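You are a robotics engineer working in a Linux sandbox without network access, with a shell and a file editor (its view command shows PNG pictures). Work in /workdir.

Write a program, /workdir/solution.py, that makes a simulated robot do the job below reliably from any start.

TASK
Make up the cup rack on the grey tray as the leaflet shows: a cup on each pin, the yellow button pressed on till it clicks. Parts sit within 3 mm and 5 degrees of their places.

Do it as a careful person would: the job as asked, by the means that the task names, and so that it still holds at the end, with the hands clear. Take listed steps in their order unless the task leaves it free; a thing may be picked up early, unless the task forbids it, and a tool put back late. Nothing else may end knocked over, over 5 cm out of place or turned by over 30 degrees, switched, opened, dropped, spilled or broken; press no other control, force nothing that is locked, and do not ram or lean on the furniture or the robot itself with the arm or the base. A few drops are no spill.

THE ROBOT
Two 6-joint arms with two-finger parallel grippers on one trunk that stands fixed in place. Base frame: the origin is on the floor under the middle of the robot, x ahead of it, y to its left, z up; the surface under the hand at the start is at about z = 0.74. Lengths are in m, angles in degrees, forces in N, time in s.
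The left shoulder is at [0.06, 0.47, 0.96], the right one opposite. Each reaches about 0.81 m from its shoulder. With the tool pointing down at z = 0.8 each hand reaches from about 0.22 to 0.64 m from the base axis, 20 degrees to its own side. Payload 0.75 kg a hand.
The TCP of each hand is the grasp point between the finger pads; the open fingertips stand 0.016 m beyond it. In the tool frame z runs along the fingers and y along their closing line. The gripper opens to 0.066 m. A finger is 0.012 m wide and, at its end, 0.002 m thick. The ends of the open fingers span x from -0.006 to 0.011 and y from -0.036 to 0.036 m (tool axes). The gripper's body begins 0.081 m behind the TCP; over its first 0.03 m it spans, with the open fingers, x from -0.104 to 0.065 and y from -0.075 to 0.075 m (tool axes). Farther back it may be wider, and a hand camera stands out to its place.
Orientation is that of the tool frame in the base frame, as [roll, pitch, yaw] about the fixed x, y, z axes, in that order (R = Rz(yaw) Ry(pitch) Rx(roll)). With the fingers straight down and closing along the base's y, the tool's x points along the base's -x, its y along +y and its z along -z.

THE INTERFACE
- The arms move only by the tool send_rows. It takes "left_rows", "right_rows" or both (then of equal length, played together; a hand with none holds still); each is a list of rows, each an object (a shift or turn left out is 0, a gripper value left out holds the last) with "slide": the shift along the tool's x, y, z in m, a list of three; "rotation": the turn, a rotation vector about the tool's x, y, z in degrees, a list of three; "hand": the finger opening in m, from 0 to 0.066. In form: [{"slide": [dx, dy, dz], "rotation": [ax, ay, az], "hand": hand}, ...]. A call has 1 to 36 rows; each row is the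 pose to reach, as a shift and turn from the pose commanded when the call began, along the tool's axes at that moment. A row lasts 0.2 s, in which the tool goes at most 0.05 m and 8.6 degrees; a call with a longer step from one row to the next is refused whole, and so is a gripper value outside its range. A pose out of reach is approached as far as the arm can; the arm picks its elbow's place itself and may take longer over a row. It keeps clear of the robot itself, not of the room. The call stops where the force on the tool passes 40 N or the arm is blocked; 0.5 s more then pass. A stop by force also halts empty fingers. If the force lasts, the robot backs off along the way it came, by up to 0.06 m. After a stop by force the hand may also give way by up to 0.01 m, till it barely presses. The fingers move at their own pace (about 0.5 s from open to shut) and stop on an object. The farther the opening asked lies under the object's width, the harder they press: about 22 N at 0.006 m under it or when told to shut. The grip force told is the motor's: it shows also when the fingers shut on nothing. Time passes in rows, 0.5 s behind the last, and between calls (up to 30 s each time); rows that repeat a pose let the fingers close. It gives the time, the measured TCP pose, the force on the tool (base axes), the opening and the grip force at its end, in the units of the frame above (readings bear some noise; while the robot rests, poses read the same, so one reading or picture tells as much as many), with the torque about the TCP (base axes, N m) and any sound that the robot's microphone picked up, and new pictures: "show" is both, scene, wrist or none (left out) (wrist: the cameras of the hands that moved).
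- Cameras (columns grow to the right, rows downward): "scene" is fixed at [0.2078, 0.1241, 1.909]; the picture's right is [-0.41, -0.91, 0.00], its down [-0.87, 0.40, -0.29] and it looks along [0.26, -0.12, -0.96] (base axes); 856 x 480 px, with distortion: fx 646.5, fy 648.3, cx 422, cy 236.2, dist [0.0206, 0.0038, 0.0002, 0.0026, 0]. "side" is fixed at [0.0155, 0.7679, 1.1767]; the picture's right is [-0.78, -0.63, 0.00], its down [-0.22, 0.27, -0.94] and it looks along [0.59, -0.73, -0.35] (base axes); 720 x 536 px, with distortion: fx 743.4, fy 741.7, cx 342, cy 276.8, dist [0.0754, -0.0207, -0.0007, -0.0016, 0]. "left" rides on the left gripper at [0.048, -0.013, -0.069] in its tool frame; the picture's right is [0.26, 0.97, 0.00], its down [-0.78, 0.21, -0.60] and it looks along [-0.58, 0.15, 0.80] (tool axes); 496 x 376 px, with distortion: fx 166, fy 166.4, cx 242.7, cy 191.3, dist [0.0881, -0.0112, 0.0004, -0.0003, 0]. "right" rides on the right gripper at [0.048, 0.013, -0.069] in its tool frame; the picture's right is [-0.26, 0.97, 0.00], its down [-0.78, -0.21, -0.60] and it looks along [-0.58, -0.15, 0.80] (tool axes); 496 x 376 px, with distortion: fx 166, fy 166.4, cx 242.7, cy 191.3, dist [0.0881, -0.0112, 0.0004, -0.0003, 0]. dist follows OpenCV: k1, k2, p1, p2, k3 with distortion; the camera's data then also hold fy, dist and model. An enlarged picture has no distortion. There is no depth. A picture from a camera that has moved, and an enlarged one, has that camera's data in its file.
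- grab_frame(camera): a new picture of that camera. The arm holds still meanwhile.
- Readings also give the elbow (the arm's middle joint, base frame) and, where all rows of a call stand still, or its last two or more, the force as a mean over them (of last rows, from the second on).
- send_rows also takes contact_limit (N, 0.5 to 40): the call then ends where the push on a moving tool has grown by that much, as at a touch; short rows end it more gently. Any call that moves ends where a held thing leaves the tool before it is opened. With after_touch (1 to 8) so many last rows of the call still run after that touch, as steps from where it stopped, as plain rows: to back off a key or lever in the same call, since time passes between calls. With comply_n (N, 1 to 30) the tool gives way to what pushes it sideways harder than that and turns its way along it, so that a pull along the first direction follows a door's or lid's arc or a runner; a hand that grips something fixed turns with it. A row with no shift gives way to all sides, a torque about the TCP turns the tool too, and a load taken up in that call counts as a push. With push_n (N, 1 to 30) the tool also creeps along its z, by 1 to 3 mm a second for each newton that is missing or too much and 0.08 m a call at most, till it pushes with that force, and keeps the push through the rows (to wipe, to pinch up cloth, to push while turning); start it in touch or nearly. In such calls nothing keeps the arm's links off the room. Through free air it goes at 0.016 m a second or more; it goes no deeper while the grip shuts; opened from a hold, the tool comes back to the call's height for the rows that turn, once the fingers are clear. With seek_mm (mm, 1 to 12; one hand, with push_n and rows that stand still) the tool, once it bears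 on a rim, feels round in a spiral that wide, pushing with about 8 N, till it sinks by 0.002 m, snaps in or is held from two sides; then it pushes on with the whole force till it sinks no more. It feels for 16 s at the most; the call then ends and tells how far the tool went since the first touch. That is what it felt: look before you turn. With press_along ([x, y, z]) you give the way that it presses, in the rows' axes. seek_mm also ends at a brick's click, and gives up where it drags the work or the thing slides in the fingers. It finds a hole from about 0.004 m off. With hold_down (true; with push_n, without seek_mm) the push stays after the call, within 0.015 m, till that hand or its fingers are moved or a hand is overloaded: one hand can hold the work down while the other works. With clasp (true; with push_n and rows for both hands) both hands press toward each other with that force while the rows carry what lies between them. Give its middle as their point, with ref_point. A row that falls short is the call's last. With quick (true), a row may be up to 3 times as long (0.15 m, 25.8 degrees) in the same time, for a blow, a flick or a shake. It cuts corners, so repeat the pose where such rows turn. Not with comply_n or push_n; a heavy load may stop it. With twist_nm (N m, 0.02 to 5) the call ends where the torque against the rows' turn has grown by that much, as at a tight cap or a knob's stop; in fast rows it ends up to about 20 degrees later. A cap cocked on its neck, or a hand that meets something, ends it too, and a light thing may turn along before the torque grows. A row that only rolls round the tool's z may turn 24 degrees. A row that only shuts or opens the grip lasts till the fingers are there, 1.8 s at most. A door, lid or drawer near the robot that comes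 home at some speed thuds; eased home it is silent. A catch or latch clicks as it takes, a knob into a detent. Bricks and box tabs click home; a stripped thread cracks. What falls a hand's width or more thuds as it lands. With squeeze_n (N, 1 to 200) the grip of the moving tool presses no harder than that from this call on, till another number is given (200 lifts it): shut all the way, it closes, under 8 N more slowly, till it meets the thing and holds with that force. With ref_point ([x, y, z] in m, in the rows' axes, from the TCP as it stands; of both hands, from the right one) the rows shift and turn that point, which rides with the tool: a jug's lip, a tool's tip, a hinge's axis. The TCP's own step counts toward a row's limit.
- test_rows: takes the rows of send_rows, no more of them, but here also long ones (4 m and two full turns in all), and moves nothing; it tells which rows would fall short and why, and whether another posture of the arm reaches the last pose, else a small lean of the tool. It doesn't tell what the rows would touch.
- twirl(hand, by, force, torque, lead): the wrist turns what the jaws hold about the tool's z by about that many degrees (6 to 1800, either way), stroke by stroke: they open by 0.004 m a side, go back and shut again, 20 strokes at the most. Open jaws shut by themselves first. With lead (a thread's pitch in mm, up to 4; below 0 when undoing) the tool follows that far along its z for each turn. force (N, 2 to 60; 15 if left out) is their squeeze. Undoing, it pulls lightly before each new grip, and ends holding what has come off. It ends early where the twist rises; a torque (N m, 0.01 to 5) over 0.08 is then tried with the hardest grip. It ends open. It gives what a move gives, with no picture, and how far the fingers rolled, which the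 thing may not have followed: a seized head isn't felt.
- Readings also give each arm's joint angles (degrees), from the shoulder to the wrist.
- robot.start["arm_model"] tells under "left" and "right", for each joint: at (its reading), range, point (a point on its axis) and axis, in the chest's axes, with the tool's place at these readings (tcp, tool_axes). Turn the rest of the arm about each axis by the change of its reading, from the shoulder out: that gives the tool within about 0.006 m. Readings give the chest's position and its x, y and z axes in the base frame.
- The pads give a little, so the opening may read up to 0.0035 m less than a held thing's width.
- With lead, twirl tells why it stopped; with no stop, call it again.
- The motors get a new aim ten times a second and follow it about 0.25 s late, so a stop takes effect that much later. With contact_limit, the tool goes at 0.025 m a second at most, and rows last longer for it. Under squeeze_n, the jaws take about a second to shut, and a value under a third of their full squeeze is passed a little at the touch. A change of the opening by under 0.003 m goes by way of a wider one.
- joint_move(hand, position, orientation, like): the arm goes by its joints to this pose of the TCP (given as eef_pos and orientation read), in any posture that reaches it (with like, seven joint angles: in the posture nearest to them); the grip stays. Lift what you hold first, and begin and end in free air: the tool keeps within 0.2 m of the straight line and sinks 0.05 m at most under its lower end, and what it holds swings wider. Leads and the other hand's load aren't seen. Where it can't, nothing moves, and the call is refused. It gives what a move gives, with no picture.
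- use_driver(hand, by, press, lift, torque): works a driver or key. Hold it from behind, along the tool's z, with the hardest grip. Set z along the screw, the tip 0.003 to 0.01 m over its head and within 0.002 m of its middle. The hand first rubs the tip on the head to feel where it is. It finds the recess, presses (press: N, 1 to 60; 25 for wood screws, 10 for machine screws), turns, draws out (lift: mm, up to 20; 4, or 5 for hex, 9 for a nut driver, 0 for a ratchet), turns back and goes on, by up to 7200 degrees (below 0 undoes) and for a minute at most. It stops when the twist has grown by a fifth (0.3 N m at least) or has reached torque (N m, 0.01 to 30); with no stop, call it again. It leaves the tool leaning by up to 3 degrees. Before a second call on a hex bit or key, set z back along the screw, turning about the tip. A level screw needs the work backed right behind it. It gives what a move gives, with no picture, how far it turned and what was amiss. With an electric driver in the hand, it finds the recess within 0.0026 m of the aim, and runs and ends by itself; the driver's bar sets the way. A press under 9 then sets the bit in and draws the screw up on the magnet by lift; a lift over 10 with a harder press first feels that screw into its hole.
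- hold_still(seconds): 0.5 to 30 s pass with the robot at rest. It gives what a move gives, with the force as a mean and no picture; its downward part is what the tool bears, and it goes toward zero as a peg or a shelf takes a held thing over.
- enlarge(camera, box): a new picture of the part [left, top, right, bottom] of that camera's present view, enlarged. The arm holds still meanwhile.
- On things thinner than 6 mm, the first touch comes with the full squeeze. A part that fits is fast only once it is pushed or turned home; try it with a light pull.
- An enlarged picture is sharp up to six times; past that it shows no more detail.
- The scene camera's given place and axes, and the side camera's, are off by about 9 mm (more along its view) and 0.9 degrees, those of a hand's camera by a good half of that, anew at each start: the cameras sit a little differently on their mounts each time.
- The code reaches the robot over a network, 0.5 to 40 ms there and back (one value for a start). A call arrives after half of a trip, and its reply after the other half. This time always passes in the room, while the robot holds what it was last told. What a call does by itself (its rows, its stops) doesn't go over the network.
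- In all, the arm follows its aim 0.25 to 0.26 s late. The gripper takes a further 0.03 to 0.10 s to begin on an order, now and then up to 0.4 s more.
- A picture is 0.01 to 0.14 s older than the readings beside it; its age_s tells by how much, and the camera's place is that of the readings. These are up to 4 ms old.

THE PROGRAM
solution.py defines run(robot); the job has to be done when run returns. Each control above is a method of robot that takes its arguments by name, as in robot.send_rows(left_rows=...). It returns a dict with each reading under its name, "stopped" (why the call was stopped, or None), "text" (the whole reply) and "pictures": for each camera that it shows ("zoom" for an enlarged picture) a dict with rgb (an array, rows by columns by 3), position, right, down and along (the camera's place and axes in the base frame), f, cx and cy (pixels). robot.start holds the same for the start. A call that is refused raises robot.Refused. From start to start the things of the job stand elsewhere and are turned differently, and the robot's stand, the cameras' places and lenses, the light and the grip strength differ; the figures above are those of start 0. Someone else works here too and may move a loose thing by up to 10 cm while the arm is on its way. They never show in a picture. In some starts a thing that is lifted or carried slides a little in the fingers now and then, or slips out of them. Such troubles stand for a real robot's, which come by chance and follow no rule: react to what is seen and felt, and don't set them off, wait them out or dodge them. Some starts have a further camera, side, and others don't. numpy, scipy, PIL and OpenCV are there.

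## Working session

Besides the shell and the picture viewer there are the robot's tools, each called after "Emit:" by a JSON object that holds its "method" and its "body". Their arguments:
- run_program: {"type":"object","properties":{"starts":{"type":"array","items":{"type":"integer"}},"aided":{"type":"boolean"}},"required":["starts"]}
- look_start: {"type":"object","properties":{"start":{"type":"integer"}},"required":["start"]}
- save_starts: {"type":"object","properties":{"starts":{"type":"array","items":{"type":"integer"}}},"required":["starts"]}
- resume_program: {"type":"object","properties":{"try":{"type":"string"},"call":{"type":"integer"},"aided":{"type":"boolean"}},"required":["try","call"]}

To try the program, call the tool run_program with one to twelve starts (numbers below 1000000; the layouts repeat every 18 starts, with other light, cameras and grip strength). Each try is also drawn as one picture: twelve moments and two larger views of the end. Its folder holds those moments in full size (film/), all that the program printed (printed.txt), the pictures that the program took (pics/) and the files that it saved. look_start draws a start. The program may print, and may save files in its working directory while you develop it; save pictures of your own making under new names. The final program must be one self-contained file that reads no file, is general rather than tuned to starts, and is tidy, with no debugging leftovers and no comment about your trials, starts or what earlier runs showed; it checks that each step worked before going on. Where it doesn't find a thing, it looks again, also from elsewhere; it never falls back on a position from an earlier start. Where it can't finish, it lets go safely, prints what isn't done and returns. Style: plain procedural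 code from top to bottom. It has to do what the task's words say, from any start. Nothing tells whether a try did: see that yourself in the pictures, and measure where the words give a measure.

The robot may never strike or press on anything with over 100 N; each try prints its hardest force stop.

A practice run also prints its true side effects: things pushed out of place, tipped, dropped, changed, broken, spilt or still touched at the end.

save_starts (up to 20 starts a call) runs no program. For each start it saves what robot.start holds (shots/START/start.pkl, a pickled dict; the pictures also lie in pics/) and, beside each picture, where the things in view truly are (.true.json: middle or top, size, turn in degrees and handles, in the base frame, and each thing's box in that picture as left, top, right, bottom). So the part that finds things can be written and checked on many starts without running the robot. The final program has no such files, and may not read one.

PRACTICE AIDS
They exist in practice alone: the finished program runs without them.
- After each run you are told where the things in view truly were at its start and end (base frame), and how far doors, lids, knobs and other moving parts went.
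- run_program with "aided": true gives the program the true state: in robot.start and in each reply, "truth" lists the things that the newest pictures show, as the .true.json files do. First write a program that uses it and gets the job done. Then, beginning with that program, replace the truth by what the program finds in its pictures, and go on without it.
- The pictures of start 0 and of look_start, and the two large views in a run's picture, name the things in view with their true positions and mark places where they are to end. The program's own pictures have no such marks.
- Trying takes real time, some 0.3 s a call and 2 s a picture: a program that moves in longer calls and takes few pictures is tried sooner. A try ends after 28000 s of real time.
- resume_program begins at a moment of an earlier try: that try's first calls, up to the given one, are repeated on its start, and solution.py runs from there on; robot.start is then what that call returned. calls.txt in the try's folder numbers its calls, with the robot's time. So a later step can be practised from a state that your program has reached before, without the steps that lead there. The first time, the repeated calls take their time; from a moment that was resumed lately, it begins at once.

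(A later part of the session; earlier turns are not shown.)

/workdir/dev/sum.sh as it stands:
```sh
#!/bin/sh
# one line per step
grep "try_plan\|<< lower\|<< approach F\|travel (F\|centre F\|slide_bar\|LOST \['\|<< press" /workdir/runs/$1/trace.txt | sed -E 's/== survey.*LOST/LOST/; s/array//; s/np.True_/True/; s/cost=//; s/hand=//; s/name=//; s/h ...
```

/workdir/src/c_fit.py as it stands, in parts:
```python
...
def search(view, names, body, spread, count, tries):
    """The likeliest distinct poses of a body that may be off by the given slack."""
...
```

View /workdir/runs/026_start44/film.png

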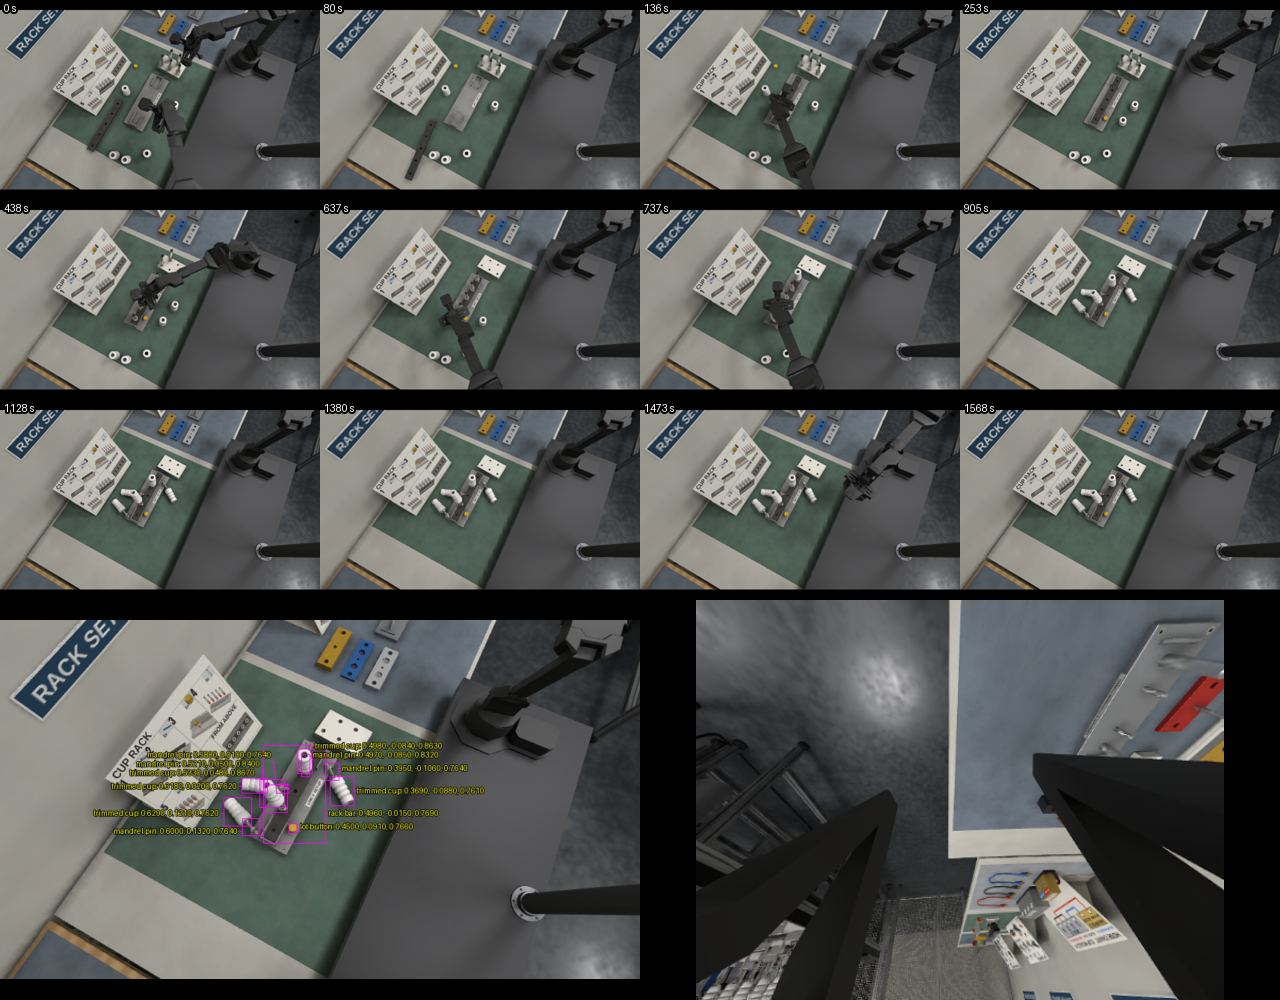

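```bash
cd /workdir && cat > dev/cups.py <<'E'
import re,sys
for run in sys.argv[2:]:
    L=open(f'/workdir/runs/{run}/trace.txt').read().split('\n')
    on=False
    for i,l in enumerate(L):
        if '>> try_plan' in l:
            on=('name='+sys.argv[1] in l) and 'seat None' not in l
            head=re.sub(r'.*hand=(.).*name=(\S+ ?\d?) height=(\d+) lean=(\d+).*seat (.*)\[.*',r'\1 \2 l\4 \5',l)
        if on and '<< centre True' in l:
            t=int(re.search(r' (\d+)s\]',l)[1]); out=[]
            e=[x for x in L[i-3:i] if ' err' in x]
            if e: out.append('e0'+re.sub(r'\s+',' ',re.search(r'err (\[.*?\])',e[-1])[1]))
            for m in L[i+1:i+40]:
                t2=int(re.search(r' (\d+)s\]',m)[1])
                if 'send_rows' in m: out.append('n%s:%ds'%(re.search(r"'n': (\d+)",m)[1],t2-t))
                if ' err' in m: out[-1]+=re.sub(r'\s+',' ',re.search(r'err (\[.*?\])',m)[1])
                if 'locate '+sys.argv[1] in m: out.append('slid'+re.sub(r'\s+',' ',re.search(r'step (\[\s*\S+\s+\S+\s+\S+)',m)[1])+']')
                t=t2
                if 'try_plan' in m or 'centre' in m: break
            print(run[-2:],re.search(r'c\d+',l)[0],head,' '.join(out)[:190])
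E
python3 dev/cups.py cup 026_start44 026_start36 026_start40 026_start41 026_start42 026_start50 026_start45
```

```text
44 c453 l cup 2 l20 pin 5  e0[ 0.7 0.1 -1.3] n5:2s[ 0. -0.7 1.4] n10:4s[-0.6 -1.9 0.1] n5:2s[-1. -0.9 1.6] slid[-0.3 0.5 0.3] n2:2s n2:3s n2:2s n2:0s n9:2s[-1.7 0.1 0.6]
44 c491 r cup 4 l20 pin 3  e0[0.3 0. 0. ] n5:2s[ 0.3 0.5 -0.5] n10:4s[-1.1 -0.3 0.4] n5:4s[-0.4 -0.5 2.1] slid[-0.2 -0.3 0.3] n2:4s n2:2s n2:2s n2:1s n8:2s[-0.8 -2.4 1.2]
44 c532 l cup 1 l20 pin 2  e0[-0.3 -1. 0.4] n6:2s[-0.4 0.8 -3. ] n11:7s[0.7 0.1 1.9] n6:4s[-0.9 0.5 1.8] slid[-0.5 0.2 0.] n2:3s n2:3s n2:2s n2:1s n9:2s[-2.4 -0.5 1.9]
44 c572 l cup 5 l37 pin 4  e0[ 2.6 -0.1 -1.1] n5:3s[ 0.3 0.8 -2.9] n12:7s[-1.5 1. -1. ] n4:3s[0.3 0.7 2.3] slid[ 0.2 0.1 0.2] n2:4s n2:3s n2:1s n2:2s n8:1s[-1.9 0.9 -0.7]
44 c611 l cup 3 l27 pin 1  e0[-0.7 -0.3 -0.4] n6:2s[-1.6 -0.5 -1.1] n11:4s[-0.8 -0. 1.3] n6:7s[-1.1 1.7 -2.7] slid[ 3. 1.3 6.3] n2:10s n2:6s n2:5s n2:4s n8:8s[-3.5 0.6 -0. ]
36 c520 r cup 2 l20 pin 3  e0[ 0.2 -0.4 -0.9] n5:2s[0.2 1.2 0.6] n10:5s[-0.4 1.5 1.3] n6:4s[1.2 1.8 1.6] slid[-1.2 -1.8 0.3] n2:2s n2:4s n2:2s n2:1s n8:1s[ 0.6 -1.9 2. ]
36 c567 l cup 3 l20 pin 5  e0[-1. -0.5 -0.2] n6:2s[ 0.9 -0.5 0.9] n10:6s[2.7 0.5 1.2] n6:4s[ 4.7 -1.3 3.3] slid[-3.1 0.5 -1.6] n2:3s n2:3s n2:1s n2:0s n9:2s[ 2.7 -1.7 2.6]
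36 c619 l cup 5 l33 pin 2  e0[-2.1 0.3 2.2] n8:3s[ 1.1 -3.4 8.4] n7:2s[-0.4 0.2 -4.2] slid[-2.7 -2.5 0.1] n7:2s[-1.6 -0.1 2.9] slid[ 0. -0. -0.1]
36 c635 l cup 5 l33 pin 2  e0[ 2.6 0.7 -1.1] n4:1s[1.7 2.3 0.3] n3:1s[1.2 1.4 0.4] slid[ 0.7 0.6 -0.1] n2:1s n2:1s n2:1s n2:1s n8:1s[-2.7 1.3 0.1]
36 c673 l cup 1 l37 pin 2  e0[ 0.1 -0.8 0.8] n6:2s[1.9 0.3 2.9] n12:5s[6. 1.2 6.5] n6:4s[2.5 0.7 2.7] slid[-0. 1.2 0.1] n2:3s n2:4s n2:5s n2:3s n8:7s[0.9 0.2 4.3]
40 c392 r cup 4 l20 pin 3  e0[-0.9 -0.2 -1.6] n6:3s[0.7 1.4 1. ] n10:5s[0.4 2.3 0.5] n5:3s[0.1 0.5 1.2] slid[-0.3 -0.4 0.2] n2:4s n2:4s n2:2s n2:1s n9:2s[ 2.2 -0.7 3. ]
40 c436 l cup 3 l47 pin 5  e0[-0.2 1. 0.2] n6:3s[2.3 0.3 4. ] n12:6s[ 1.6 -0.1 5.6] n8:5s[ 0.8 -0. 4. ] slid[ 1. -1. -0.3] n2:3s n2:2s n2:2s n2:2s n9:2s[-3.3 -0.5 2.8]
40 c472 l cup 2 l20 pin 4  e0[0.9 0.4 0.7] n6:2s[ 0.1 -0.6 0.8] n10:5s[-0.5 -0.2 1.4] n6:4s[ 0.5 -0.1 2.2] slid[-1.1 0.5 0.1] n2:4s n2:2s n2:2s n2:2s n8:1s[-0.6 1. -0. ]
40 c509 l cup 1 l33 pin 2  e0[-0.4 0.9 -1. ] n6:3s[ 0.2 1.3 -0.2] n11:7s[-0.6 0.4 2.6] n6:5s[-0.3 0.9 3.3] slid[-0.2 -1.9 0.2] n2:7s n2:3s n2:1s n2:1s n9:1s[-0.8 2.1 2.5]
40 c549 l cup 5 l20 pin 1  e0[1. 0.1 0.1] n5:2s[-0.3 -2.3 5.5] n12:5s[ 0.3 -1.8 2.5] n6:4s[-0.1 -0.3 1.8] slid[-0.5 -0.1 0.2] n2:7s n2:3s n2:2s n2:1s n8:1s[-1.4 -1.8 2.1]
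41 c468 l cup 5 l20 pin 5  e0[ 1.9 0.1 -0.5] n6:2s[-1.1 -0.8 -1.1] n10:4s[-0.1 -0.9 -0.4] n5:3s[-0.2 -0.9 1.8] slid[-1.1 0.1 0.2] n2:3s n2:2s n2:2s n2:1s n8:2s[-1.1 0.7 1.9]
41 c547 r cup 2 l20 pin 4  e0[-1.7 2.7 0.4] n6:3s[ 2.8 -1.1 0.9] n10:5s[ 2.3 -0.5 1.4] n6:5s[ 2.6 -0.2 2. ] slid[-0.9 -1.4 0.2] n2:5s n2:2s n2:0s n2:1s n8:2s[ 2.2 -1. 2.2]
41 c583 l cup 3 l20 pin 3  e0[0.9 0.2 0.8] n6:2s[ 0.2 -0.5 2.6] n12:4s[0.3 0. 0.9] n5:3s[-0.1 -1.8 1.5] slid[-1.2 0.2 0.] n2:2s n2:3s n2:1s n2:1s n8:1s[-1.1 -0. -0.7]
41 c620 l cup 4 l41 pin 2  e0[-0.1 0.4 -0.9] n5:2s[-0. -0.3 0.1] n11:3s[ 2.1 -0. 1. ] n6:3s[ 0.7 -0.3 1.8] slid[ 0.1 0.6 0.] n2:3s n2:3s n2:1s n2:1s n8:1s[-1.1 -0.2 1.4]
41 c660 l cup 1 l27 pin 1  e0[-0.7 0.2 1.7] n8:2s[ 1.3 -1.9 2.7] n12:4s[-0.4 -1.2 1.9] n6:3s[ 0.9 -2.1 2.2] slid[-0. 0.8 0.1] n2:2s n2:2s n2:1s n2:1s n8:1s[-3.2 -1.8 0. ]
42 c342 r cup 5 l20 pin 3  e0[-0.3 0.8 0.3] n5:1s[-0. 1.3 0.3] n10:4s[0.2 0.1 1.8] n6:3s[ 0.3 -0.7 1.7] slid[-0.3 -0.3 0.1] n2:3s n2:3s n2:0s n2:1s n9:2s[-0.4 0.1 3.5]
42 c380 r cup 4 l20 pin 5  e0[-0.2 2.5 1.2] n8:4s[ 1.1 -1.6 0.6] n10:7s[ 0.4 -0.9 2.5] n6:4s[-0.4 -1.5 1.7] slid[ 0.4 0.6 0.1] n2:4s n2:6s n2:2s n2:2s n9:2s[-1.6 -0.6 1. ]
42 c453 r cup 1 l20 pin 2  e0[ 1. -0. -0.3] n5:2s[-1.1 0.7 0.1] n11:6s[0.7 0.4 2.6] n6:5s[0.5 0.4 1.6] slid[-0.4 -0.4 0.3] n2:4s n2:2s n2:1s n2:1s n8:2s[-2.3 -1.2 2.1]
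42 c489 l cup 2 l27 pin 1  e0[-0.4 -0.7 -1.2] n5:3s[1.6 1.2 0.5] n11:5s[2.6 0.4 5. ] n6:4s[2.4 0. 2.5] slid[-1.7 0.6 0.1] n2:5s n2:3s n2:1s n2:2s n8:2s[ 0.8 -0.7 3.2]
42 c527 l cup 3 l37 pin 4  e0[ 0.7 -0.1 -0.5] n5:2s[ 0.2 -0.9 1.7] n11:5s[ 0.7 -1.9 4.8] n6:4s[ 0.2 -0.7 3.7] slid[-0.4 -0.8 0.1] n2:7s n2:2s n2:2s n2:1s n9:1s[-0.7 -2. 2.9]
50 c467 l cup 5 l20 pin 3  e0[ 0. -1. 1.2] n8:3s[ 0.2 -1.8 -0.1] n10:3s[1.5 0.5 0.7] n5:4s[ 0.9 -0.1 2.1] slid[-0.9 -0.3 0.] n2:2s n2:3s n2:2s n2:1s n9:1s[ 0.2 -1.3 3.9]
50 c521 l cup 1 l12 pin 5  e0[-1. 0.5 -1.6] n6:2s[1.6 0.3 0.1] n10:6s[ 1.9 -3.3 0.1] n5:4s[ 0.8 -2.9 1.7] slid[-0.9 0.9 0.3] n2:3s n2:2s n2:3s n2:1s n8:1s[ 0.2 -0.9 1.4]
50 c559 l cup 3 l20 pin 4  e0[ 0.6 0.8 -0.7] n5:2s[ 1.3 -1.7 4.4] n12:4s[-0.9 -1.8 1.1] n6:5s[-1. -0.6 1.9] slid[-0.3 0.5 0.1] n2:3s n2:2s n2:1s n2:1s n9:2s[-3.4 -2. 0.6]
50 c594 l cup 4 l33 pin 2  e0[ 0.1 -0.1 0.7] n5:2s[0.7 0.3 1.1] n10:5s[ 0.8 -0.5 0.6] n5:3s[ 1. -0.4 2.1] slid[-0.6 0.1 0.] n2:3s n2:9s n2:1s n2:1s n8:2s[-1.8 1.1 -0. ]
50 c631 l cup 2 l33 pin 1  e0[-0.2 -0.9 0.3] n5:1s[0.3 0.9 0.1] n11:3s[ 0.1 -1.1 2. ] n6:3s[ 1.2 -0.4 2.2] slid[ 0.2 1.5 0.2] n2:3s n2:2s n2:1s n2:0s n8:1s[-0.9 0.9 2. ]
45 c427 l cup 5 l20 pin 5  e0[0.7 0.5 1.1] n6:3s[-0.4 1.4 -0.7] n10:4s[ 0.1 -0.8 0.6] n5:3s[ 1.7 -1. 5. ] slid[-1.7 -1.2 -2.8] n2:3s n2:4s n2:2s n2:1s n9:2s[-0.4 0.2 1.5]
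45 c469 r cup 3 l37 pin 3  e0[ 0.7 -0.4 2. ] n8:3s[2.2 1.9 2. ] n10:4s[2. 1.2 1.7] n6:4s[ 1.3 -0.4 2.6] slid[-0. -0.1 0.1] n2:6s n2:2s n2:1s n2:0s n8:2s[1.6 0.2 4.6]
45 c505 l cup 2 l20 pin 2  e0[ 0.1 -0.7 -1.5] n6:3s[1.1 1.4 0.4] n10:6s[1.2 1.4 2.1] n6:4s[-0.3 1.1 2.4] slid[-0.2 -0.1 -0.1] n2:3s n2:3s n2:2s n2:1s n8:1s[-2.1 1. -0.8]
```

```bash
cd /workdir && sh dev/sum.sh 026_start36 230 | sed -n 1,24p; awk '/^\[173 c583/{f=1} f{print} /== survey/&&f{n++; if(n==2) exit}' runs/026_start36/trace.txt | cut -c1-220 | grep -v "      err" | sed -n 14,80p
```

```text
[6 c14 slide_bar 10.1 left bar h10 | slide_bar (True, ([-23.2, -19.7, 0. , 0. , -0. , -7.4])) | 
[10 c33 9.1 left bar h10 l28 seat tray [ 0. 0. 20.] | lower (True, ([ 0.7, -0.7, 0.8, -0. , -0.7])) | (True, 'bar') | 
[35 c92 13.2 right button h10 l12 seat None [350. -40. 740.] | lower (True, ([ 0.5, 1.4, 1.7, -0.4, 0. ])) | (True, 'button') | 
[46 c130 1.7 left button h10 l20 seat tray [-46.2 105. 18. ] | approach False | (False, 'button') | 
[49 c144 3.4 left button h10 l12 seat tray [-46.2 105. 18. ] | lower (True, ([ 1.4, -0. , 1. , 0.1, -0.3])) | press (True, ['snap']) | (True, 'button') | 
[60 c183 0.1 right pin 3 h100 l20 seat bar [ 0. -140. 1.] | lower (True, ([ 0.4, 0.6, -1.5, -0.3, -0.3])) | (True, 'pin 3') | 
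[71 c223 5.1 right pin 5 h100 l20 seat bar [0. 0. 1.] | lower (True, ([ 0.7, 0.7, -0. , 1.5, -2.4])) | (True, 'pin 5') | 
[82 c263 0.0 left pin 5 h100 l20 seat bar [ 0. 140. 1.] | lower (True, ([ 0.3, -0.3, -1.2, -0.4, -0.5])) | (True, 'pin 5') | 
[99 c315 0.4 right pin 2 h100 l20 seat bar [ 0. -70. 1.] | lower (True, ([-0.1, 0.5, -1.4, -0.3, -0. ])) | (True, 'pin 2') | 
[114 c370 1.3 right pin 4 h100 l33 seat bar [ 0. 70. 1.] | lower (True, ([ 0.5, 0.7, -0.7, 0.5, -1. ])) | (True, 'pin 4') | 
[129 c416 0.4 right pin 1 h100 l20 seat bar [0. 0. 1.] | lower (True, ([-0. , 0.2, -0.3, -0.3, 0.1])) | (True, 'pin 1') | 
[140 c457 5.1 left cup 2 h76 l20 seat None [350. -40. 740.] | lower (True, ([ 2.8, -1. , -1.3, -0.2, -0.2])) | (True, 'cup 2') | 
[151 c498 0.1 right cup 2 h76 l20 seat pin 3 [ 0. 0. 58.] | lower (True, ([-0.6, 1. , -1.4, -0.9, 0.6])) | (True, 'cup 2') | 
[162 c537 0.1 left cup 3 h76 l20 seat pin 5 [ 0. 0. 58.] | lower (True, ([ 1.8, 0.3, -1.5, 0.3, 0.7])) | (True, 'cup 3') | 
[173 c583 2.7 left cup 5 h76 l33 seat pin 2 [ 0. 0. 58.] | centre False | centre False | lower (False, ([ -2.3, 0.5, 137.8, -0.7, -0.5])) | lower (True, ([ 1.9, 2.1, -2.9, 0.3, -0.5])) | (False, 'cup 5') | 
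[201 c650 3.2 left cup 1 h76 l37 seat pin 2 [ 0. 0. 58.] | lower (True, ([ 3.1, -0.1, -0.7, 0.8, 0.1])) | (True, 'cup 1') | LOST ['cup 2', 'pin 3', 'cup 3'] | 
[219 c717 1.9 right pin 1 h100 l33 seat bar [ 0. -140. 1.] | approach False | (False, 'pin 1') | LOST ['pin 2', 'cup 2', 'pin 3', 'cup 3', 'pin 4'] | 
[228 c752 1.2 right pin 1 h100 l20 seat bar [ 0. -140. 1.] | lower (True, ([ 0.2, 0.4, -1.3, -0.1, 0.2])) | (True, 'pin 1') | LOST ['pin 2', 'cup 2', 'pin 3', 'cup 3', 'pin 4'] | 
[245 c812 inf | (False, None) | LOST ['pin 2', 'cup 2', 'pin 3', 'cup 3', 'pin 4'] | 
[252 c843 inf | (False, None) | LOST ['pin 2', 'cup 2', 'pin 3', 'cup 3', 'pin 4'] | 
[259 c874 inf | (False, None) | LOST ['pin 2', 'cup 2', 'pin 3', 'cup 3', 'pin 4'] | 
[266 c905 inf | (False, None) | LOST ['pin 2', 'cup 2', 'pin 3', 'cup 3', 'pin 4'] | 
[273 c936 inf | (False, None) | LOST ['pin 2', 'cup 2', 'pin 3', 'cup 3', 'pin 4'] | 
[175 c595 1152s]     send_rows l {'n': 7} t834 [382.3 224.6 854. ] F [1.3, 0.0, -6.7] w40.0 32.6   
[175 c595 1152s] << pick True
[176 c596 1153s]   locate cup 5 0.85 step [ 0.8 -0.5  0.2  0.1  0.2  0. ] sd [0.2 0.2 0.2 0.3 0.2 1.5] cup 5:129/0.9
[176 c597 1159s]     send_rows l {'n': 27} t840 [ 472.8  -73.1 1021.3] F [-6.3, 7.0, -1.9] w40.0 32.5   
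[176 c597 1159s] << travel (True, 'left')
[177 c599 1161s]   locate cup 5 0.86 step [-0.3  0.1 -0.1  0.2  0.2  0.1] sd [0.1 0.1 0.2 0.2 0.2 1.5] cup 5:200/0.9
[178 c599 1162s]   locate left 0.19 step [ 0.6 -0.2 -1.5  0.3  0.5  0.1] sd [1.  1.1 1.  0.2 0.2 0.3] tray:122/0.1 bar:68/0.1 block:132/0.1 pin 2:156/0.2 cup 2:131/0.4 pin 3:44/0.1
[179 c599 1164s]   locate left 0.77 step [19.5  0.1 12.3 -0.1  3.3 -0.2] sd [1.1 1.3 0.8 0.2 0.1 0.3] tray:142/1.0 bar:87/0.7 block:90/0.8 pin 2:138/0.8 cup 2:85/0.8 pin 3:32/0.3
[179 c600 1168s]     send_rows l {'n': 4} t844 [472.9 -72.2 993.7] F [-5.5, 7.1, -7.1] w40.0 32.6  {'left hand out of reach, approached as far as the arm can': 'row 1 (row 1: the arm is stretched; short by 0.013 m and 1.
[179 c601 1170s]     send_rows l {'n': 6} t846 [ 476.5  -74.8 1039.3] F [6.9, -10.0, -0.2] w40.0 33.2   
[179 c602 1171s]     send_rows l {'n': 4} t847 [ 482.3  -70.8 1031.8] F [-9.6, 12.1, -4.4] w40.0 32.3   
[180 c604 1173s]   locate cup 5 0.88 step [-0.  -0.   0.   0.   0.   0.1] sd [0.1 0.1 0.2 0.2 0.2 1.5] cup 5:206/0.9
[181 c604 1174s]   locate left 0.20 step [ 1.   1.7 -0.1 -0.3  0.3  0.3] sd [1.1 1.2 1.1 0.2 0.2 0.3] tray:117/0.1 bar:70/0.2 block:125/0.2 pin 2:109/0.1 cup 2:183/0.3 pin 3:42/0.3
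[182 c604 1176s]   locate left 0.27 step [-1.   4.6 20.6  1.7  1.5 -1.6] sd [1.5 1.4 1.1 0.3 0.3 0.4] tray:105/0.1 bar:50/0.1 block:110/0.3 pin 2:111/0.3 cup 2:174/0.3 pin 3:43/0.5
[182 c604 1176s] << centre False
[182 c605 1180s]     send_rows l {'n': 7} t852 [ 482.5  -71.2 1032.3] F [-3.3, 3.1, -2.1] w40.0 33.0  {'left hand out of reach, approached as far as the arm can': 'row 3 (row 3: the arm is stretched; short by 0.006 m and
[183 c607 1181s]   locate cup 5 0.88 step [ 0.  -0.  -0.  -0.  -0.   0.1] sd [0.1 0.1 0.2 0.2 0.2 1.5] cup 5:206/0.9
[184 c607 1182s]   locate left 0.27 step [-2.5 -0.6  1.   0.2 -0.6  0. ] sd [1.1 1.2 1.1 0.2 0.2 0.3] tray:120/0.2 bar:68/0.2 block:152/0.3 pin 2:102/0.5 cup 2:185/0.3 pin 3:42/0.2
[185 c607 1183s]   locate left 0.76 step [-10.8  -0.1 -15.5   0.1  -2.9   0. ] sd [1.  1.2 0.8 0.2 0.1 0.2] tray:91/0.9 bar:39/0.8 block:148/0.9 pin 2:144/0.8 cup 2:186/0.6 pin 3:10/0.4
[185 c608 1186s]     send_rows l {'n': 5} t855 [486.8 -72.2 997.4] F [2.5, -3.9, 6.1] w40.0 33.3   
[185 c609 1188s]     send_rows l {'n': 4} t856 [ 481.9  -69.3 1018.1] F [-3.5, 3.5, -3.7] w40.0 33.2   
[185 c610 1189s]     send_rows l {'n': 3} t858 [ 485.5  -70.1 1004. ] F [-8.2, 10.0, -2.6] w40.0 33.1   
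[185 c611 1191s]     send_rows l {'n': 3} t859 [ 484.9  -70.3 1007.6] F [-0.4, 0.0, -4.3] w40.0 32.9   
[185 c612 1192s]     send_rows l {'n': 3} t860 [ 485.1  -68.6 1020.2] F [-1.3, 1.0, -3.5] w40.0 33.1   
[186 c614 1194s]   locate cup 5 0.87 step [-0.9 -0.9  0.  -0.7  0.7  0.1] sd [0.1 0.1 0.2 0.2 0.2 1.5] cup 5:203/0.9
[187 c614 1194s]   locate left 0.75 step [-0.6  0.3 -0.1  0.1  0.  -0. ] sd [0.8 1.  0.7 0.2 0.1 0.2] tray:125/0.8 bar:54/0.8 block:135/0.9 pin 2:124/0.8 cup 2:207/0.6 pin 3:32/0.4
[187 c615 1195s]     send_rows l {'n': 5} t862 [ 485.   -66.7 1002.5] F [15.4, -17.2, 2.6] w40.0 32.6   
[187 c616 1197s]     send_rows l {'n': 3} t863 [ 483.5  -66.9 1004.1] F [-12.0, 15.9, -5.6] w40.0 33.0   
[187 c617 1198s]     send_rows l {'n': 2} t864 [ 484.5  -68.4 1002.9] F [-11.4, 15.7, -4.2] w40.0 33.1   
[187 c618 1199s]     send_rows l {'n': 3} t865 [ 485.   -69.9 1005.8] F [12.2, -13.4, -0.7] w40.0 33.0   
[187 c619 1199s]     send_rows l {'n': 2} t866 [ 482.4  -68.5 1007.9] F [2.9, -3.9, -2.2] w40.0 32.6   
[187 c619 1199s] << centre True
[187 c620 1202s]     send_rows l {'n': 8} t868 [483.8 -70.7 998.7] F [12.8, -14.4, 4.9] w40.0 32.7   
[187 c621 1204s]     send_rows l {'n': 7} t870 [ 483.4  -71.4 1031.1] F [-3.9, 5.3, -1.3] w40.0 32.7   
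[188 c623 1206s]   locate cup 5 0.85 step [-2.7 -2.5  0.1 -2.2  2.3  0.1] sd [0.1 0.1 0.2 0.2 0.2 1.5] cup 5:205/0.9
[189 c623 1206s]   locate left 0.70 step [ 0.6  0.3  0.1 -0.  -0.   0.2] sd [0.9 1.1 0.8 0.2 0.1 0.2] tray:85/0.8 bar:34/0.7 block:119/0.8 pin 2:109/0.7 cup 2:153/0.6
[189 c624 1208s]     send_rows l {'n': 7} t872 [ 481.7  -66.1 1016.8] F [12.1, -18.3, 2.0] w40.0 33.0   
[190 c626 1209s]   locate cup 5 0.87 step [ 0.  -0.  -0.1 -0.1 -0.   0.1] sd [0.1 0.1 0.2 0.2 0.2 1.5] cup 5:206/0.9
[191 c626 1210s]   locate left 0.15 step [-1.8 -0.4 -1.2  0.5 -0.  -0.7] sd [1.4 1.4 1.3 0.3 0.2 0.4] tray:75/0.1 bar:22/0.6 block:78/0.1 pin 2:96/0.0 cup 2:159/0.2
[192 c626 1211s]   locate left 0.24 step [  5.1 -34.   -2.5   0.3   1.9  -4.2] sd [1.2 1.9 2.  0.4 0.2 0.4] tray:130/0.1 bar:59/0.3 block:206/0.4 pin 2:333/0.1 cup 2:83/0.4
[192 c626 1211s] << centre False
[192 c627 1215s]     send_rows l {'n': 8} t877 [ 481.   -65.3 1054.7] F [-10.9, 15.0, -6.0] w40.0 33.0   
[192 c627 1215s] << lower (False, array([ -2.3,   0.5, 137.8,  -0.7,  -0.5]))
[193 c628 1216s]   locate cup 5 0.87 step [ 0.  -0.2  0.3  0.2 -0.1 -0. ] sd [0.2 0.2 0.2 0.3 0.2 1.5] cup 5:132/0.9
[193 c629 1221s]     send_rows l {'n': 30} t883 [387.6 227.6 849.9] F [0.2, -0.9, 3.2] w40.0 33.2   
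[193 c629 1221s] << travel (True, 'left')
[194 c631 1222s]   locate cup 5 0.86 step [-0.2  0.  -0.4 -0.3  0.3  0.1] sd [0.1 0.1 0.2 0.2 0.2 1.5] cup 5:208/0.9
[195 c631 1223s]   locate left 0.78 step [ 2.7 -5.1 -0.1  1.  -0.8 -0.4] sd [0.8 1.  1.  0.3 0.3 0.2] tray:86/0.9 bar:23/0.9 cup 1:10/0.9 cup 3:33/0.7 cup 4:56/0.9 pin 5:32/0.3
[195 c632 1225s]     send_rows l {'n': 4} t886 [384.4 229.7 836.8] F [-3.3, 6.5, 0.7] w40.0 32.8   
[196 c634 1226s]   locate cup 5 0.86 step [ 0.   0.  -0.1 -0.  -0.   0.1] sd [0.1 0.1 0.2 0.2 0.2 1.5] cup 5:210/0.9
[197 c634 1226s]   locate left 0.79 step [-0.1 -0.2  0.5  0.   0.   0. ] sd [0.6 0.7 0.8 0.2 0.2 0.2] tray:94/0.9 bar:20/1.0 cup 1:23/0.7 cup 3:22/0.8 cup 4:39/0.9 pin 5:27/0.3
[197 c635 1228s]     send_rows l {'n': 3} t887 [382.4 224.  826.9] F [-2.4, 4.0, 2.1] w40.0 32.7   
[197 c635 1228s] << centre True
[197 c636 1229s]     send_rows l {'n': 4} t888 [381.4 224.8 822.1] F [0.7, -1.5, 2.9] w40.0 33.0   
[197 c637 1230s]     send_rows l {'n': 3} t889 [381.2 224.2 821.3] F [-3.7, 6.5, 5.5] w40.0 33.0   
[198 c639 1232s]   locate cup 5 0.87 step [ 0.7  0.6 -0.1  0.4 -0.5  0.1] sd [0.1 0.1 0.2 0.2 0.2 1.5] cup 5:212/0.9
[199 c639 1232s]   locate left 0.66 step [0.1 0.1 0.2 0.  0.  0. ] sd [0.6 0.7 0.7 0.2 0.2 0.2] tray:113/0.7 bar:18/0.9 cup 1:24/0.7 cup 3:14/0.4 cup 4:27/0.8 pin 5:35/0.4
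[199 c639 1232s] << off_seat cup 5 4.0 [ 1.9  2.1 -2.9  0.3 -0.5]
[199 c639 1232s] << lower (True, array([ 1.9,  2.1, -2.9,  0.3, -0.5]))
[199 c640 1233s]     send_rows l {'n': 2} t891 [381.2 224.  821.3] F [-3.5, 4.5, 5.6] w40.3 13.9   
[199 c641 1234s]     send_rows l {'n': 2} t892 [380.3 223.4 819.5] F [-2.1, 3.1, 3.1] w42.2 0.3   
[199 c642 1235s]     send_rows l {'n': 2} t893 [380.5 222.6 819. ] F [-1.6, 2.1, 2.1] w46.2 0.0   
[199 c643 1236s]     send_rows l {'n': 2} t894 [380.2 222.5 818.8] F [-0.5, 0.2, 2.1] w55.1 0.1   
[199 c644 1237s]     send_rows l {'n': 8} t896 [355.3 204.1 858.7] F [1.6, -2.2, -5.0] w55.1 0.1   
[200 c646 1239s]   locate left 0.74 step [ 0.2 -0.5 -1.  -0.3  0.3  0.3] sd [0.7 0.7 0.6 0.2 0.2 0.2] tray:195/0.6 bar:31/0.9 cup 1:74/0.8 cup 3:32/0.3 cup 4:111/0.8 pin 5:61/0.6 cup 5:291/0.9
[200 c646 1239s] << off_seat cup 5 2.6 [ 1.3  1.3 -1.9  0.1 -0.7]
[200 c646 1239s] << try_plan (False, 'cup 5')
```

```bash
cd /workdir && awk '/^\[176 c596/{f=1} f{print} /c627/&&f{exit}' runs/026_start36/trace.txt | grep -v "locate cup" | sed -E 's/ +/ /g; s/F \[.*(\{.left)/\1/' | cut -c1-210 | head -40; grep -n "" runs/026_start36/calls.txt | sed -n 596,602p | cut -c1-400
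```

```text
[176 c597 1159s] send_rows l {'n': 27} t840 [ 472.8 -73.1 1021.3] F [-6.3, 7.0, -1.9] w40.0 32.5 
[176 c597 1159s] err [-6.3 -7.8 -1.4] dq [ -8. 27. -50.6 -3.9 25. 19.4] q [-52. 54. 18. -2. 71. 1.] way [ 1 1 -1 -1 1 1]
[176 c597 1159s] << travel (True, 'left')
[178 c599 1162s] locate left 0.19 step [ 0.6 -0.2 -1.5 0.3 0.5 0.1] sd [1. 1.1 1. 0.2 0.2 0.3] tray:122/0.1 bar:68/0.1 block:132/0.1 pin 2:156/0.2 cup 2:131/0.4 pin 3:44/0.1
[179 c599 1164s] locate left 0.77 step [19.5 0.1 12.3 -0.1 3.3 -0.2] sd [1.1 1.3 0.8 0.2 0.1 0.3] tray:142/1.0 bar:87/0.7 block:90/0.8 pin 2:138/0.8 cup 2:85/0.8 pin 3:32/0.3
[179 c600 1168s] send_rows l {'n': 4} t844 [472.9 -72.2 993.7] {'left hand out of reach, approached as far as the arm can': 'row 1 (row 1: the arm is stretched; short by 0.013 m and 1.0 degrees)'} 
[179 c600 1168s] err [-18.2 8.5 -37.6] dq [ -9. 64.4 -75.3 0.1 77.3 16. ] q [-52. 57. 16. -1. 73. 0.] way [ 1 -1 1 -1 -1 -1]
[179 c601 1170s] send_rows l {'n': 6} t846 [ 476.5 -74.8 1039.3] F [6.9, -10.0, -0.2] w40.0 33.2 
[179 c601 1170s] err [-6.7 -5.3 6. ] dq [ -8.4 -14.2 18.2 0.9 -10.7 13.7] q [-52. 49. 26. -1. 64. 0.] way [ 1 -1 1 -1 -1 -1]
[179 c602 1171s] send_rows l {'n': 4} t847 [ 482.3 -70.8 1031.8] F [-9.6, 12.1, -4.4] w40.0 32.3 
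[179 c602 1171s] err [-2.9 -0.2 -1.1] dq [-1.5 0.4 -0.1 -2.9 3.6 9.4] q [-52. 50. 24. -2. 66. -0.] way [ 1 1 -1 -1 1 -1]
[181 c604 1174s] locate left 0.20 step [ 1. 1.7 -0.1 -0.3 0.3 0.3] sd [1.1 1.2 1.1 0.2 0.2 0.3] tray:117/0.1 bar:70/0.2 block:125/0.2 pin 2:109/0.1 cup 2:183/0.3 pin 3:42/0.3
[182 c604 1176s] locate left 0.27 step [-1. 4.6 20.6 1.7 1.5 -1.6] sd [1.5 1.4 1.1 0.3 0.3 0.4] tray:105/0.1 bar:50/0.1 block:110/0.3 pin 2:111/0.3 cup 2:174/0.3 pin 3:43/0.5
[182 c604 1176s] << centre False
[182 c605 1180s] send_rows l {'n': 7} t852 [ 482.5 -71.2 1032.3] {'left hand out of reach, approached as far as the arm can': 'row 3 (row 3: the arm is stretched; short by 0.006 m and 0.0 degrees)'} 
[182 c605 1180s] err [ 2.1 -2.7 -20.7] dq [ -0.2 -1.8 42.5 0.3 -32.7 -1. ] q [-52. 54. 16. -2. 71. -0.] way [ 1 -1 -1 -1 1 -1]
[184 c607 1182s] locate left 0.27 step [-2.5 -0.6 1. 0.2 -0.6 0. ] sd [1.1 1.2 1.1 0.2 0.2 0.3] tray:120/0.2 bar:68/0.2 block:152/0.3 pin 2:102/0.5 cup 2:185/0.3 pin 3:42/0.2
[185 c607 1183s] locate left 0.76 step [-10.8 -0.1 -15.5 0.1 -2.9 0. ] sd [1. 1.2 0.8 0.2 0.1 0.2] tray:91/0.9 bar:39/0.8 block:148/0.9 pin 2:144/0.8 cup 2:186/0.6 pin 3:10/0.4
[185 c608 1186s] send_rows l {'n': 5} t855 [486.8 -72.2 997.4] F [2.5, -3.9, 6.1] w40.0 33.3 
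[185 c608 1186s] err [ 2. -1.4 -16.1] dq [ -0.9 1.6 27. 3.3 -24.7 1.2] q [-51. 54. 22. -1. 67. -1.] way [ 1 1 1 1 -1 -1]
[185 c609 1188s] send_rows l {'n': 4} t856 [ 481.9 -69.3 1018.1] F [-3.5, 3.5, -3.7] w40.0 33.2 
[185 c609 1188s] err [-3. -0. 4.5] dq [ -1. -13.7 18.3 -2.3 -5.9 -0.3] q [-52. 53. 21. -2. 69. -1.] way [ 1 -1 -1 -1 1 -1]
[185 c610 1189s] send_rows l {'n': 3} t858 [ 485.5 -70.1 1004. ] F [-8.2, 10.0, -2.6] w40.0 33.1 
[185 c610 1189s] err [ 0.1 0.8 -9.5] dq [-0.1 9.3 -2.6 1.6 1.2 -0.5] q [-51. 55. 19. -1. 69. -1.] way [ 1 1 -1 1 1 -1]
[185 c611 1191s] send_rows l {'n': 3} t859 [ 484.9 -70.3 1007.6] F [-0.4, 0.0, -4.3] w40.0 32.9 
[185 c611 1191s] err [-0. 0.1 -5.9] dq [ 0.1 3. 4.2 -1.3 -3.2 5.7] q [-51. 55. 20. -2. 69. -1.] way [ 1 -1 1 -1 -1 1]
[185 c612 1192s] send_rows l {'n': 3} t860 [ 485.1 -68.6 1020.2] F [-1.3, 1.0, -3.5] w40.0 33.1 
[185 c612 1192s] err [0.9 0.4 6.6] dq [ 0.6 -4.6 -2. 0.6 1.5 -0.9] q [-51. 54. 19. -1. 70. -1.] way [ 1 -1 -1 1 1 -1]
[187 c614 1194s] locate left 0.75 step [-0.6 0.3 -0.1 0.1 0. -0. ] sd [0.8 1. 0.7 0.2 0.1 0.2] tray:125/0.8 bar:54/0.8 block:135/0.9 pin 2:124/0.8 cup 2:207/0.6 pin 3:32/0.4
[187 c615 1195s] send_rows l {'n': 5} t862 [ 485. -66.7 1002.5] F [15.4, -17.2, 2.6] w40.0 32.6 
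[187 c615 1195s] err [ 1.3 2.2 -2.6] dq [ 1.2 -10.2 25. 2.1 -16.1 -0.6] q [-51. 48. 33. -1. 60. -1.] way [-1 -1 1 1 -1 1]
[187 c616 1197s] send_rows l {'n': 3} t863 [ 483.5 -66.9 1004.1] F [-12.0, 15.9, -5.6] w40.0 33.0 
[187 c616 1197s] err [-0.8 2.3 -1.1] dq [ 0.8 -6.6 13.6 -0.6 -4.3 0.9] q [-51. 49. 32. -1. 61. -1.] way [-1 1 -1 -1 1 1]
[187 c617 1198s] send_rows l {'n': 2} t864 [ 484.5 -68.4 1002.9] F [-11.4, 15.7, -4.2] w40.0 33.1 
[187 c617 1198s] err [ 0.2 0.8 -1.2] dq [ 0.7 2.8 -4. -0.5 3.9 0.6] q [-51. 49. 31. -1. 62. -1.] way [-1 1 -1 1 1 -1]
[187 c618 1199s] send_rows l {'n': 3} t865 [ 485. -69.9 1005.8] F [12.2, -13.4, -0.7] w40.0 33.0 
[187 c618 1199s] err [ 1.4 -1.6 0.5] dq [-0. 0.7 -0.7 0.5 -4.4 -1.7] q [-51. 49. 31. -1. 61. -1.] way [-1 -1 -1 1 -1 -1]
[187 c619 1199s] send_rows l {'n': 2} t866 [ 482.4 -68.5 1007.9] F [2.9, -3.9, -2.2] w40.0 32.6 
[187 c619 1199s] err [-2.1 0.3 2.2] dq [-0.3 -2.5 0. -2.1 4. -1.8] q [-51. 49. 31. -2. 62. -1.] way [-1 -1 -1 -1 1 1]
[187 c619 1199s] << centre True
596:596 834.1 s grab_frame
597:597 840.2 s send_rows
598:598 840.2 s grab_frame
599:599 840.2 s enlarge
600:600 844.0 s send_rows
601:601 846.0 s send_rows
602:602 847.4 s send_rows
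```

```bash
cd /workdir && for r in 35 36 40 41 42 44 45 50; do echo == $r; grep "send_rows" runs/026_start$r/trace.txt | grep -i "reach\|stop\|force on\|blocked" | sed -E 's/ +/ /g; s/F \[.*\] w/w/; s/hand out of reach, approached as far as the arm can//' | cut -c1-170 | head -8; done
```

```text
== 35
[50 c171 383s] send_rows l {'n': 36} t290 [ 445.9 -54.7 1028. ] w0.0 16.4 stopped in row 9 (left hand): the held thing left the tool; the commanded p 
== 36
[88 c283 571s] send_rows l {'n': 4} t432 [489.7 140.7 908.1] w15.2 33.4 stopped in row 4 (left hand): the force on the tool passed its limit at 40 
[179 c600 1168s] send_rows l {'n': 4} t844 [472.9 -72.2 993.7] w40.0 32.6 {'left ': 'row 1 (row 1: the arm is stretched; short by 0.013 m and 1.0 degrees)'} 
[182 c605 1180s] send_rows l {'n': 7} t852 [ 482.5 -71.2 1032.3] w40.0 33.0 {'left ': 'row 3 (row 3: the arm is stretched; short by 0.006 m and 0.0 degrees)'} 
== 40
== 41
== 42
== 44
== 45
== 50
```

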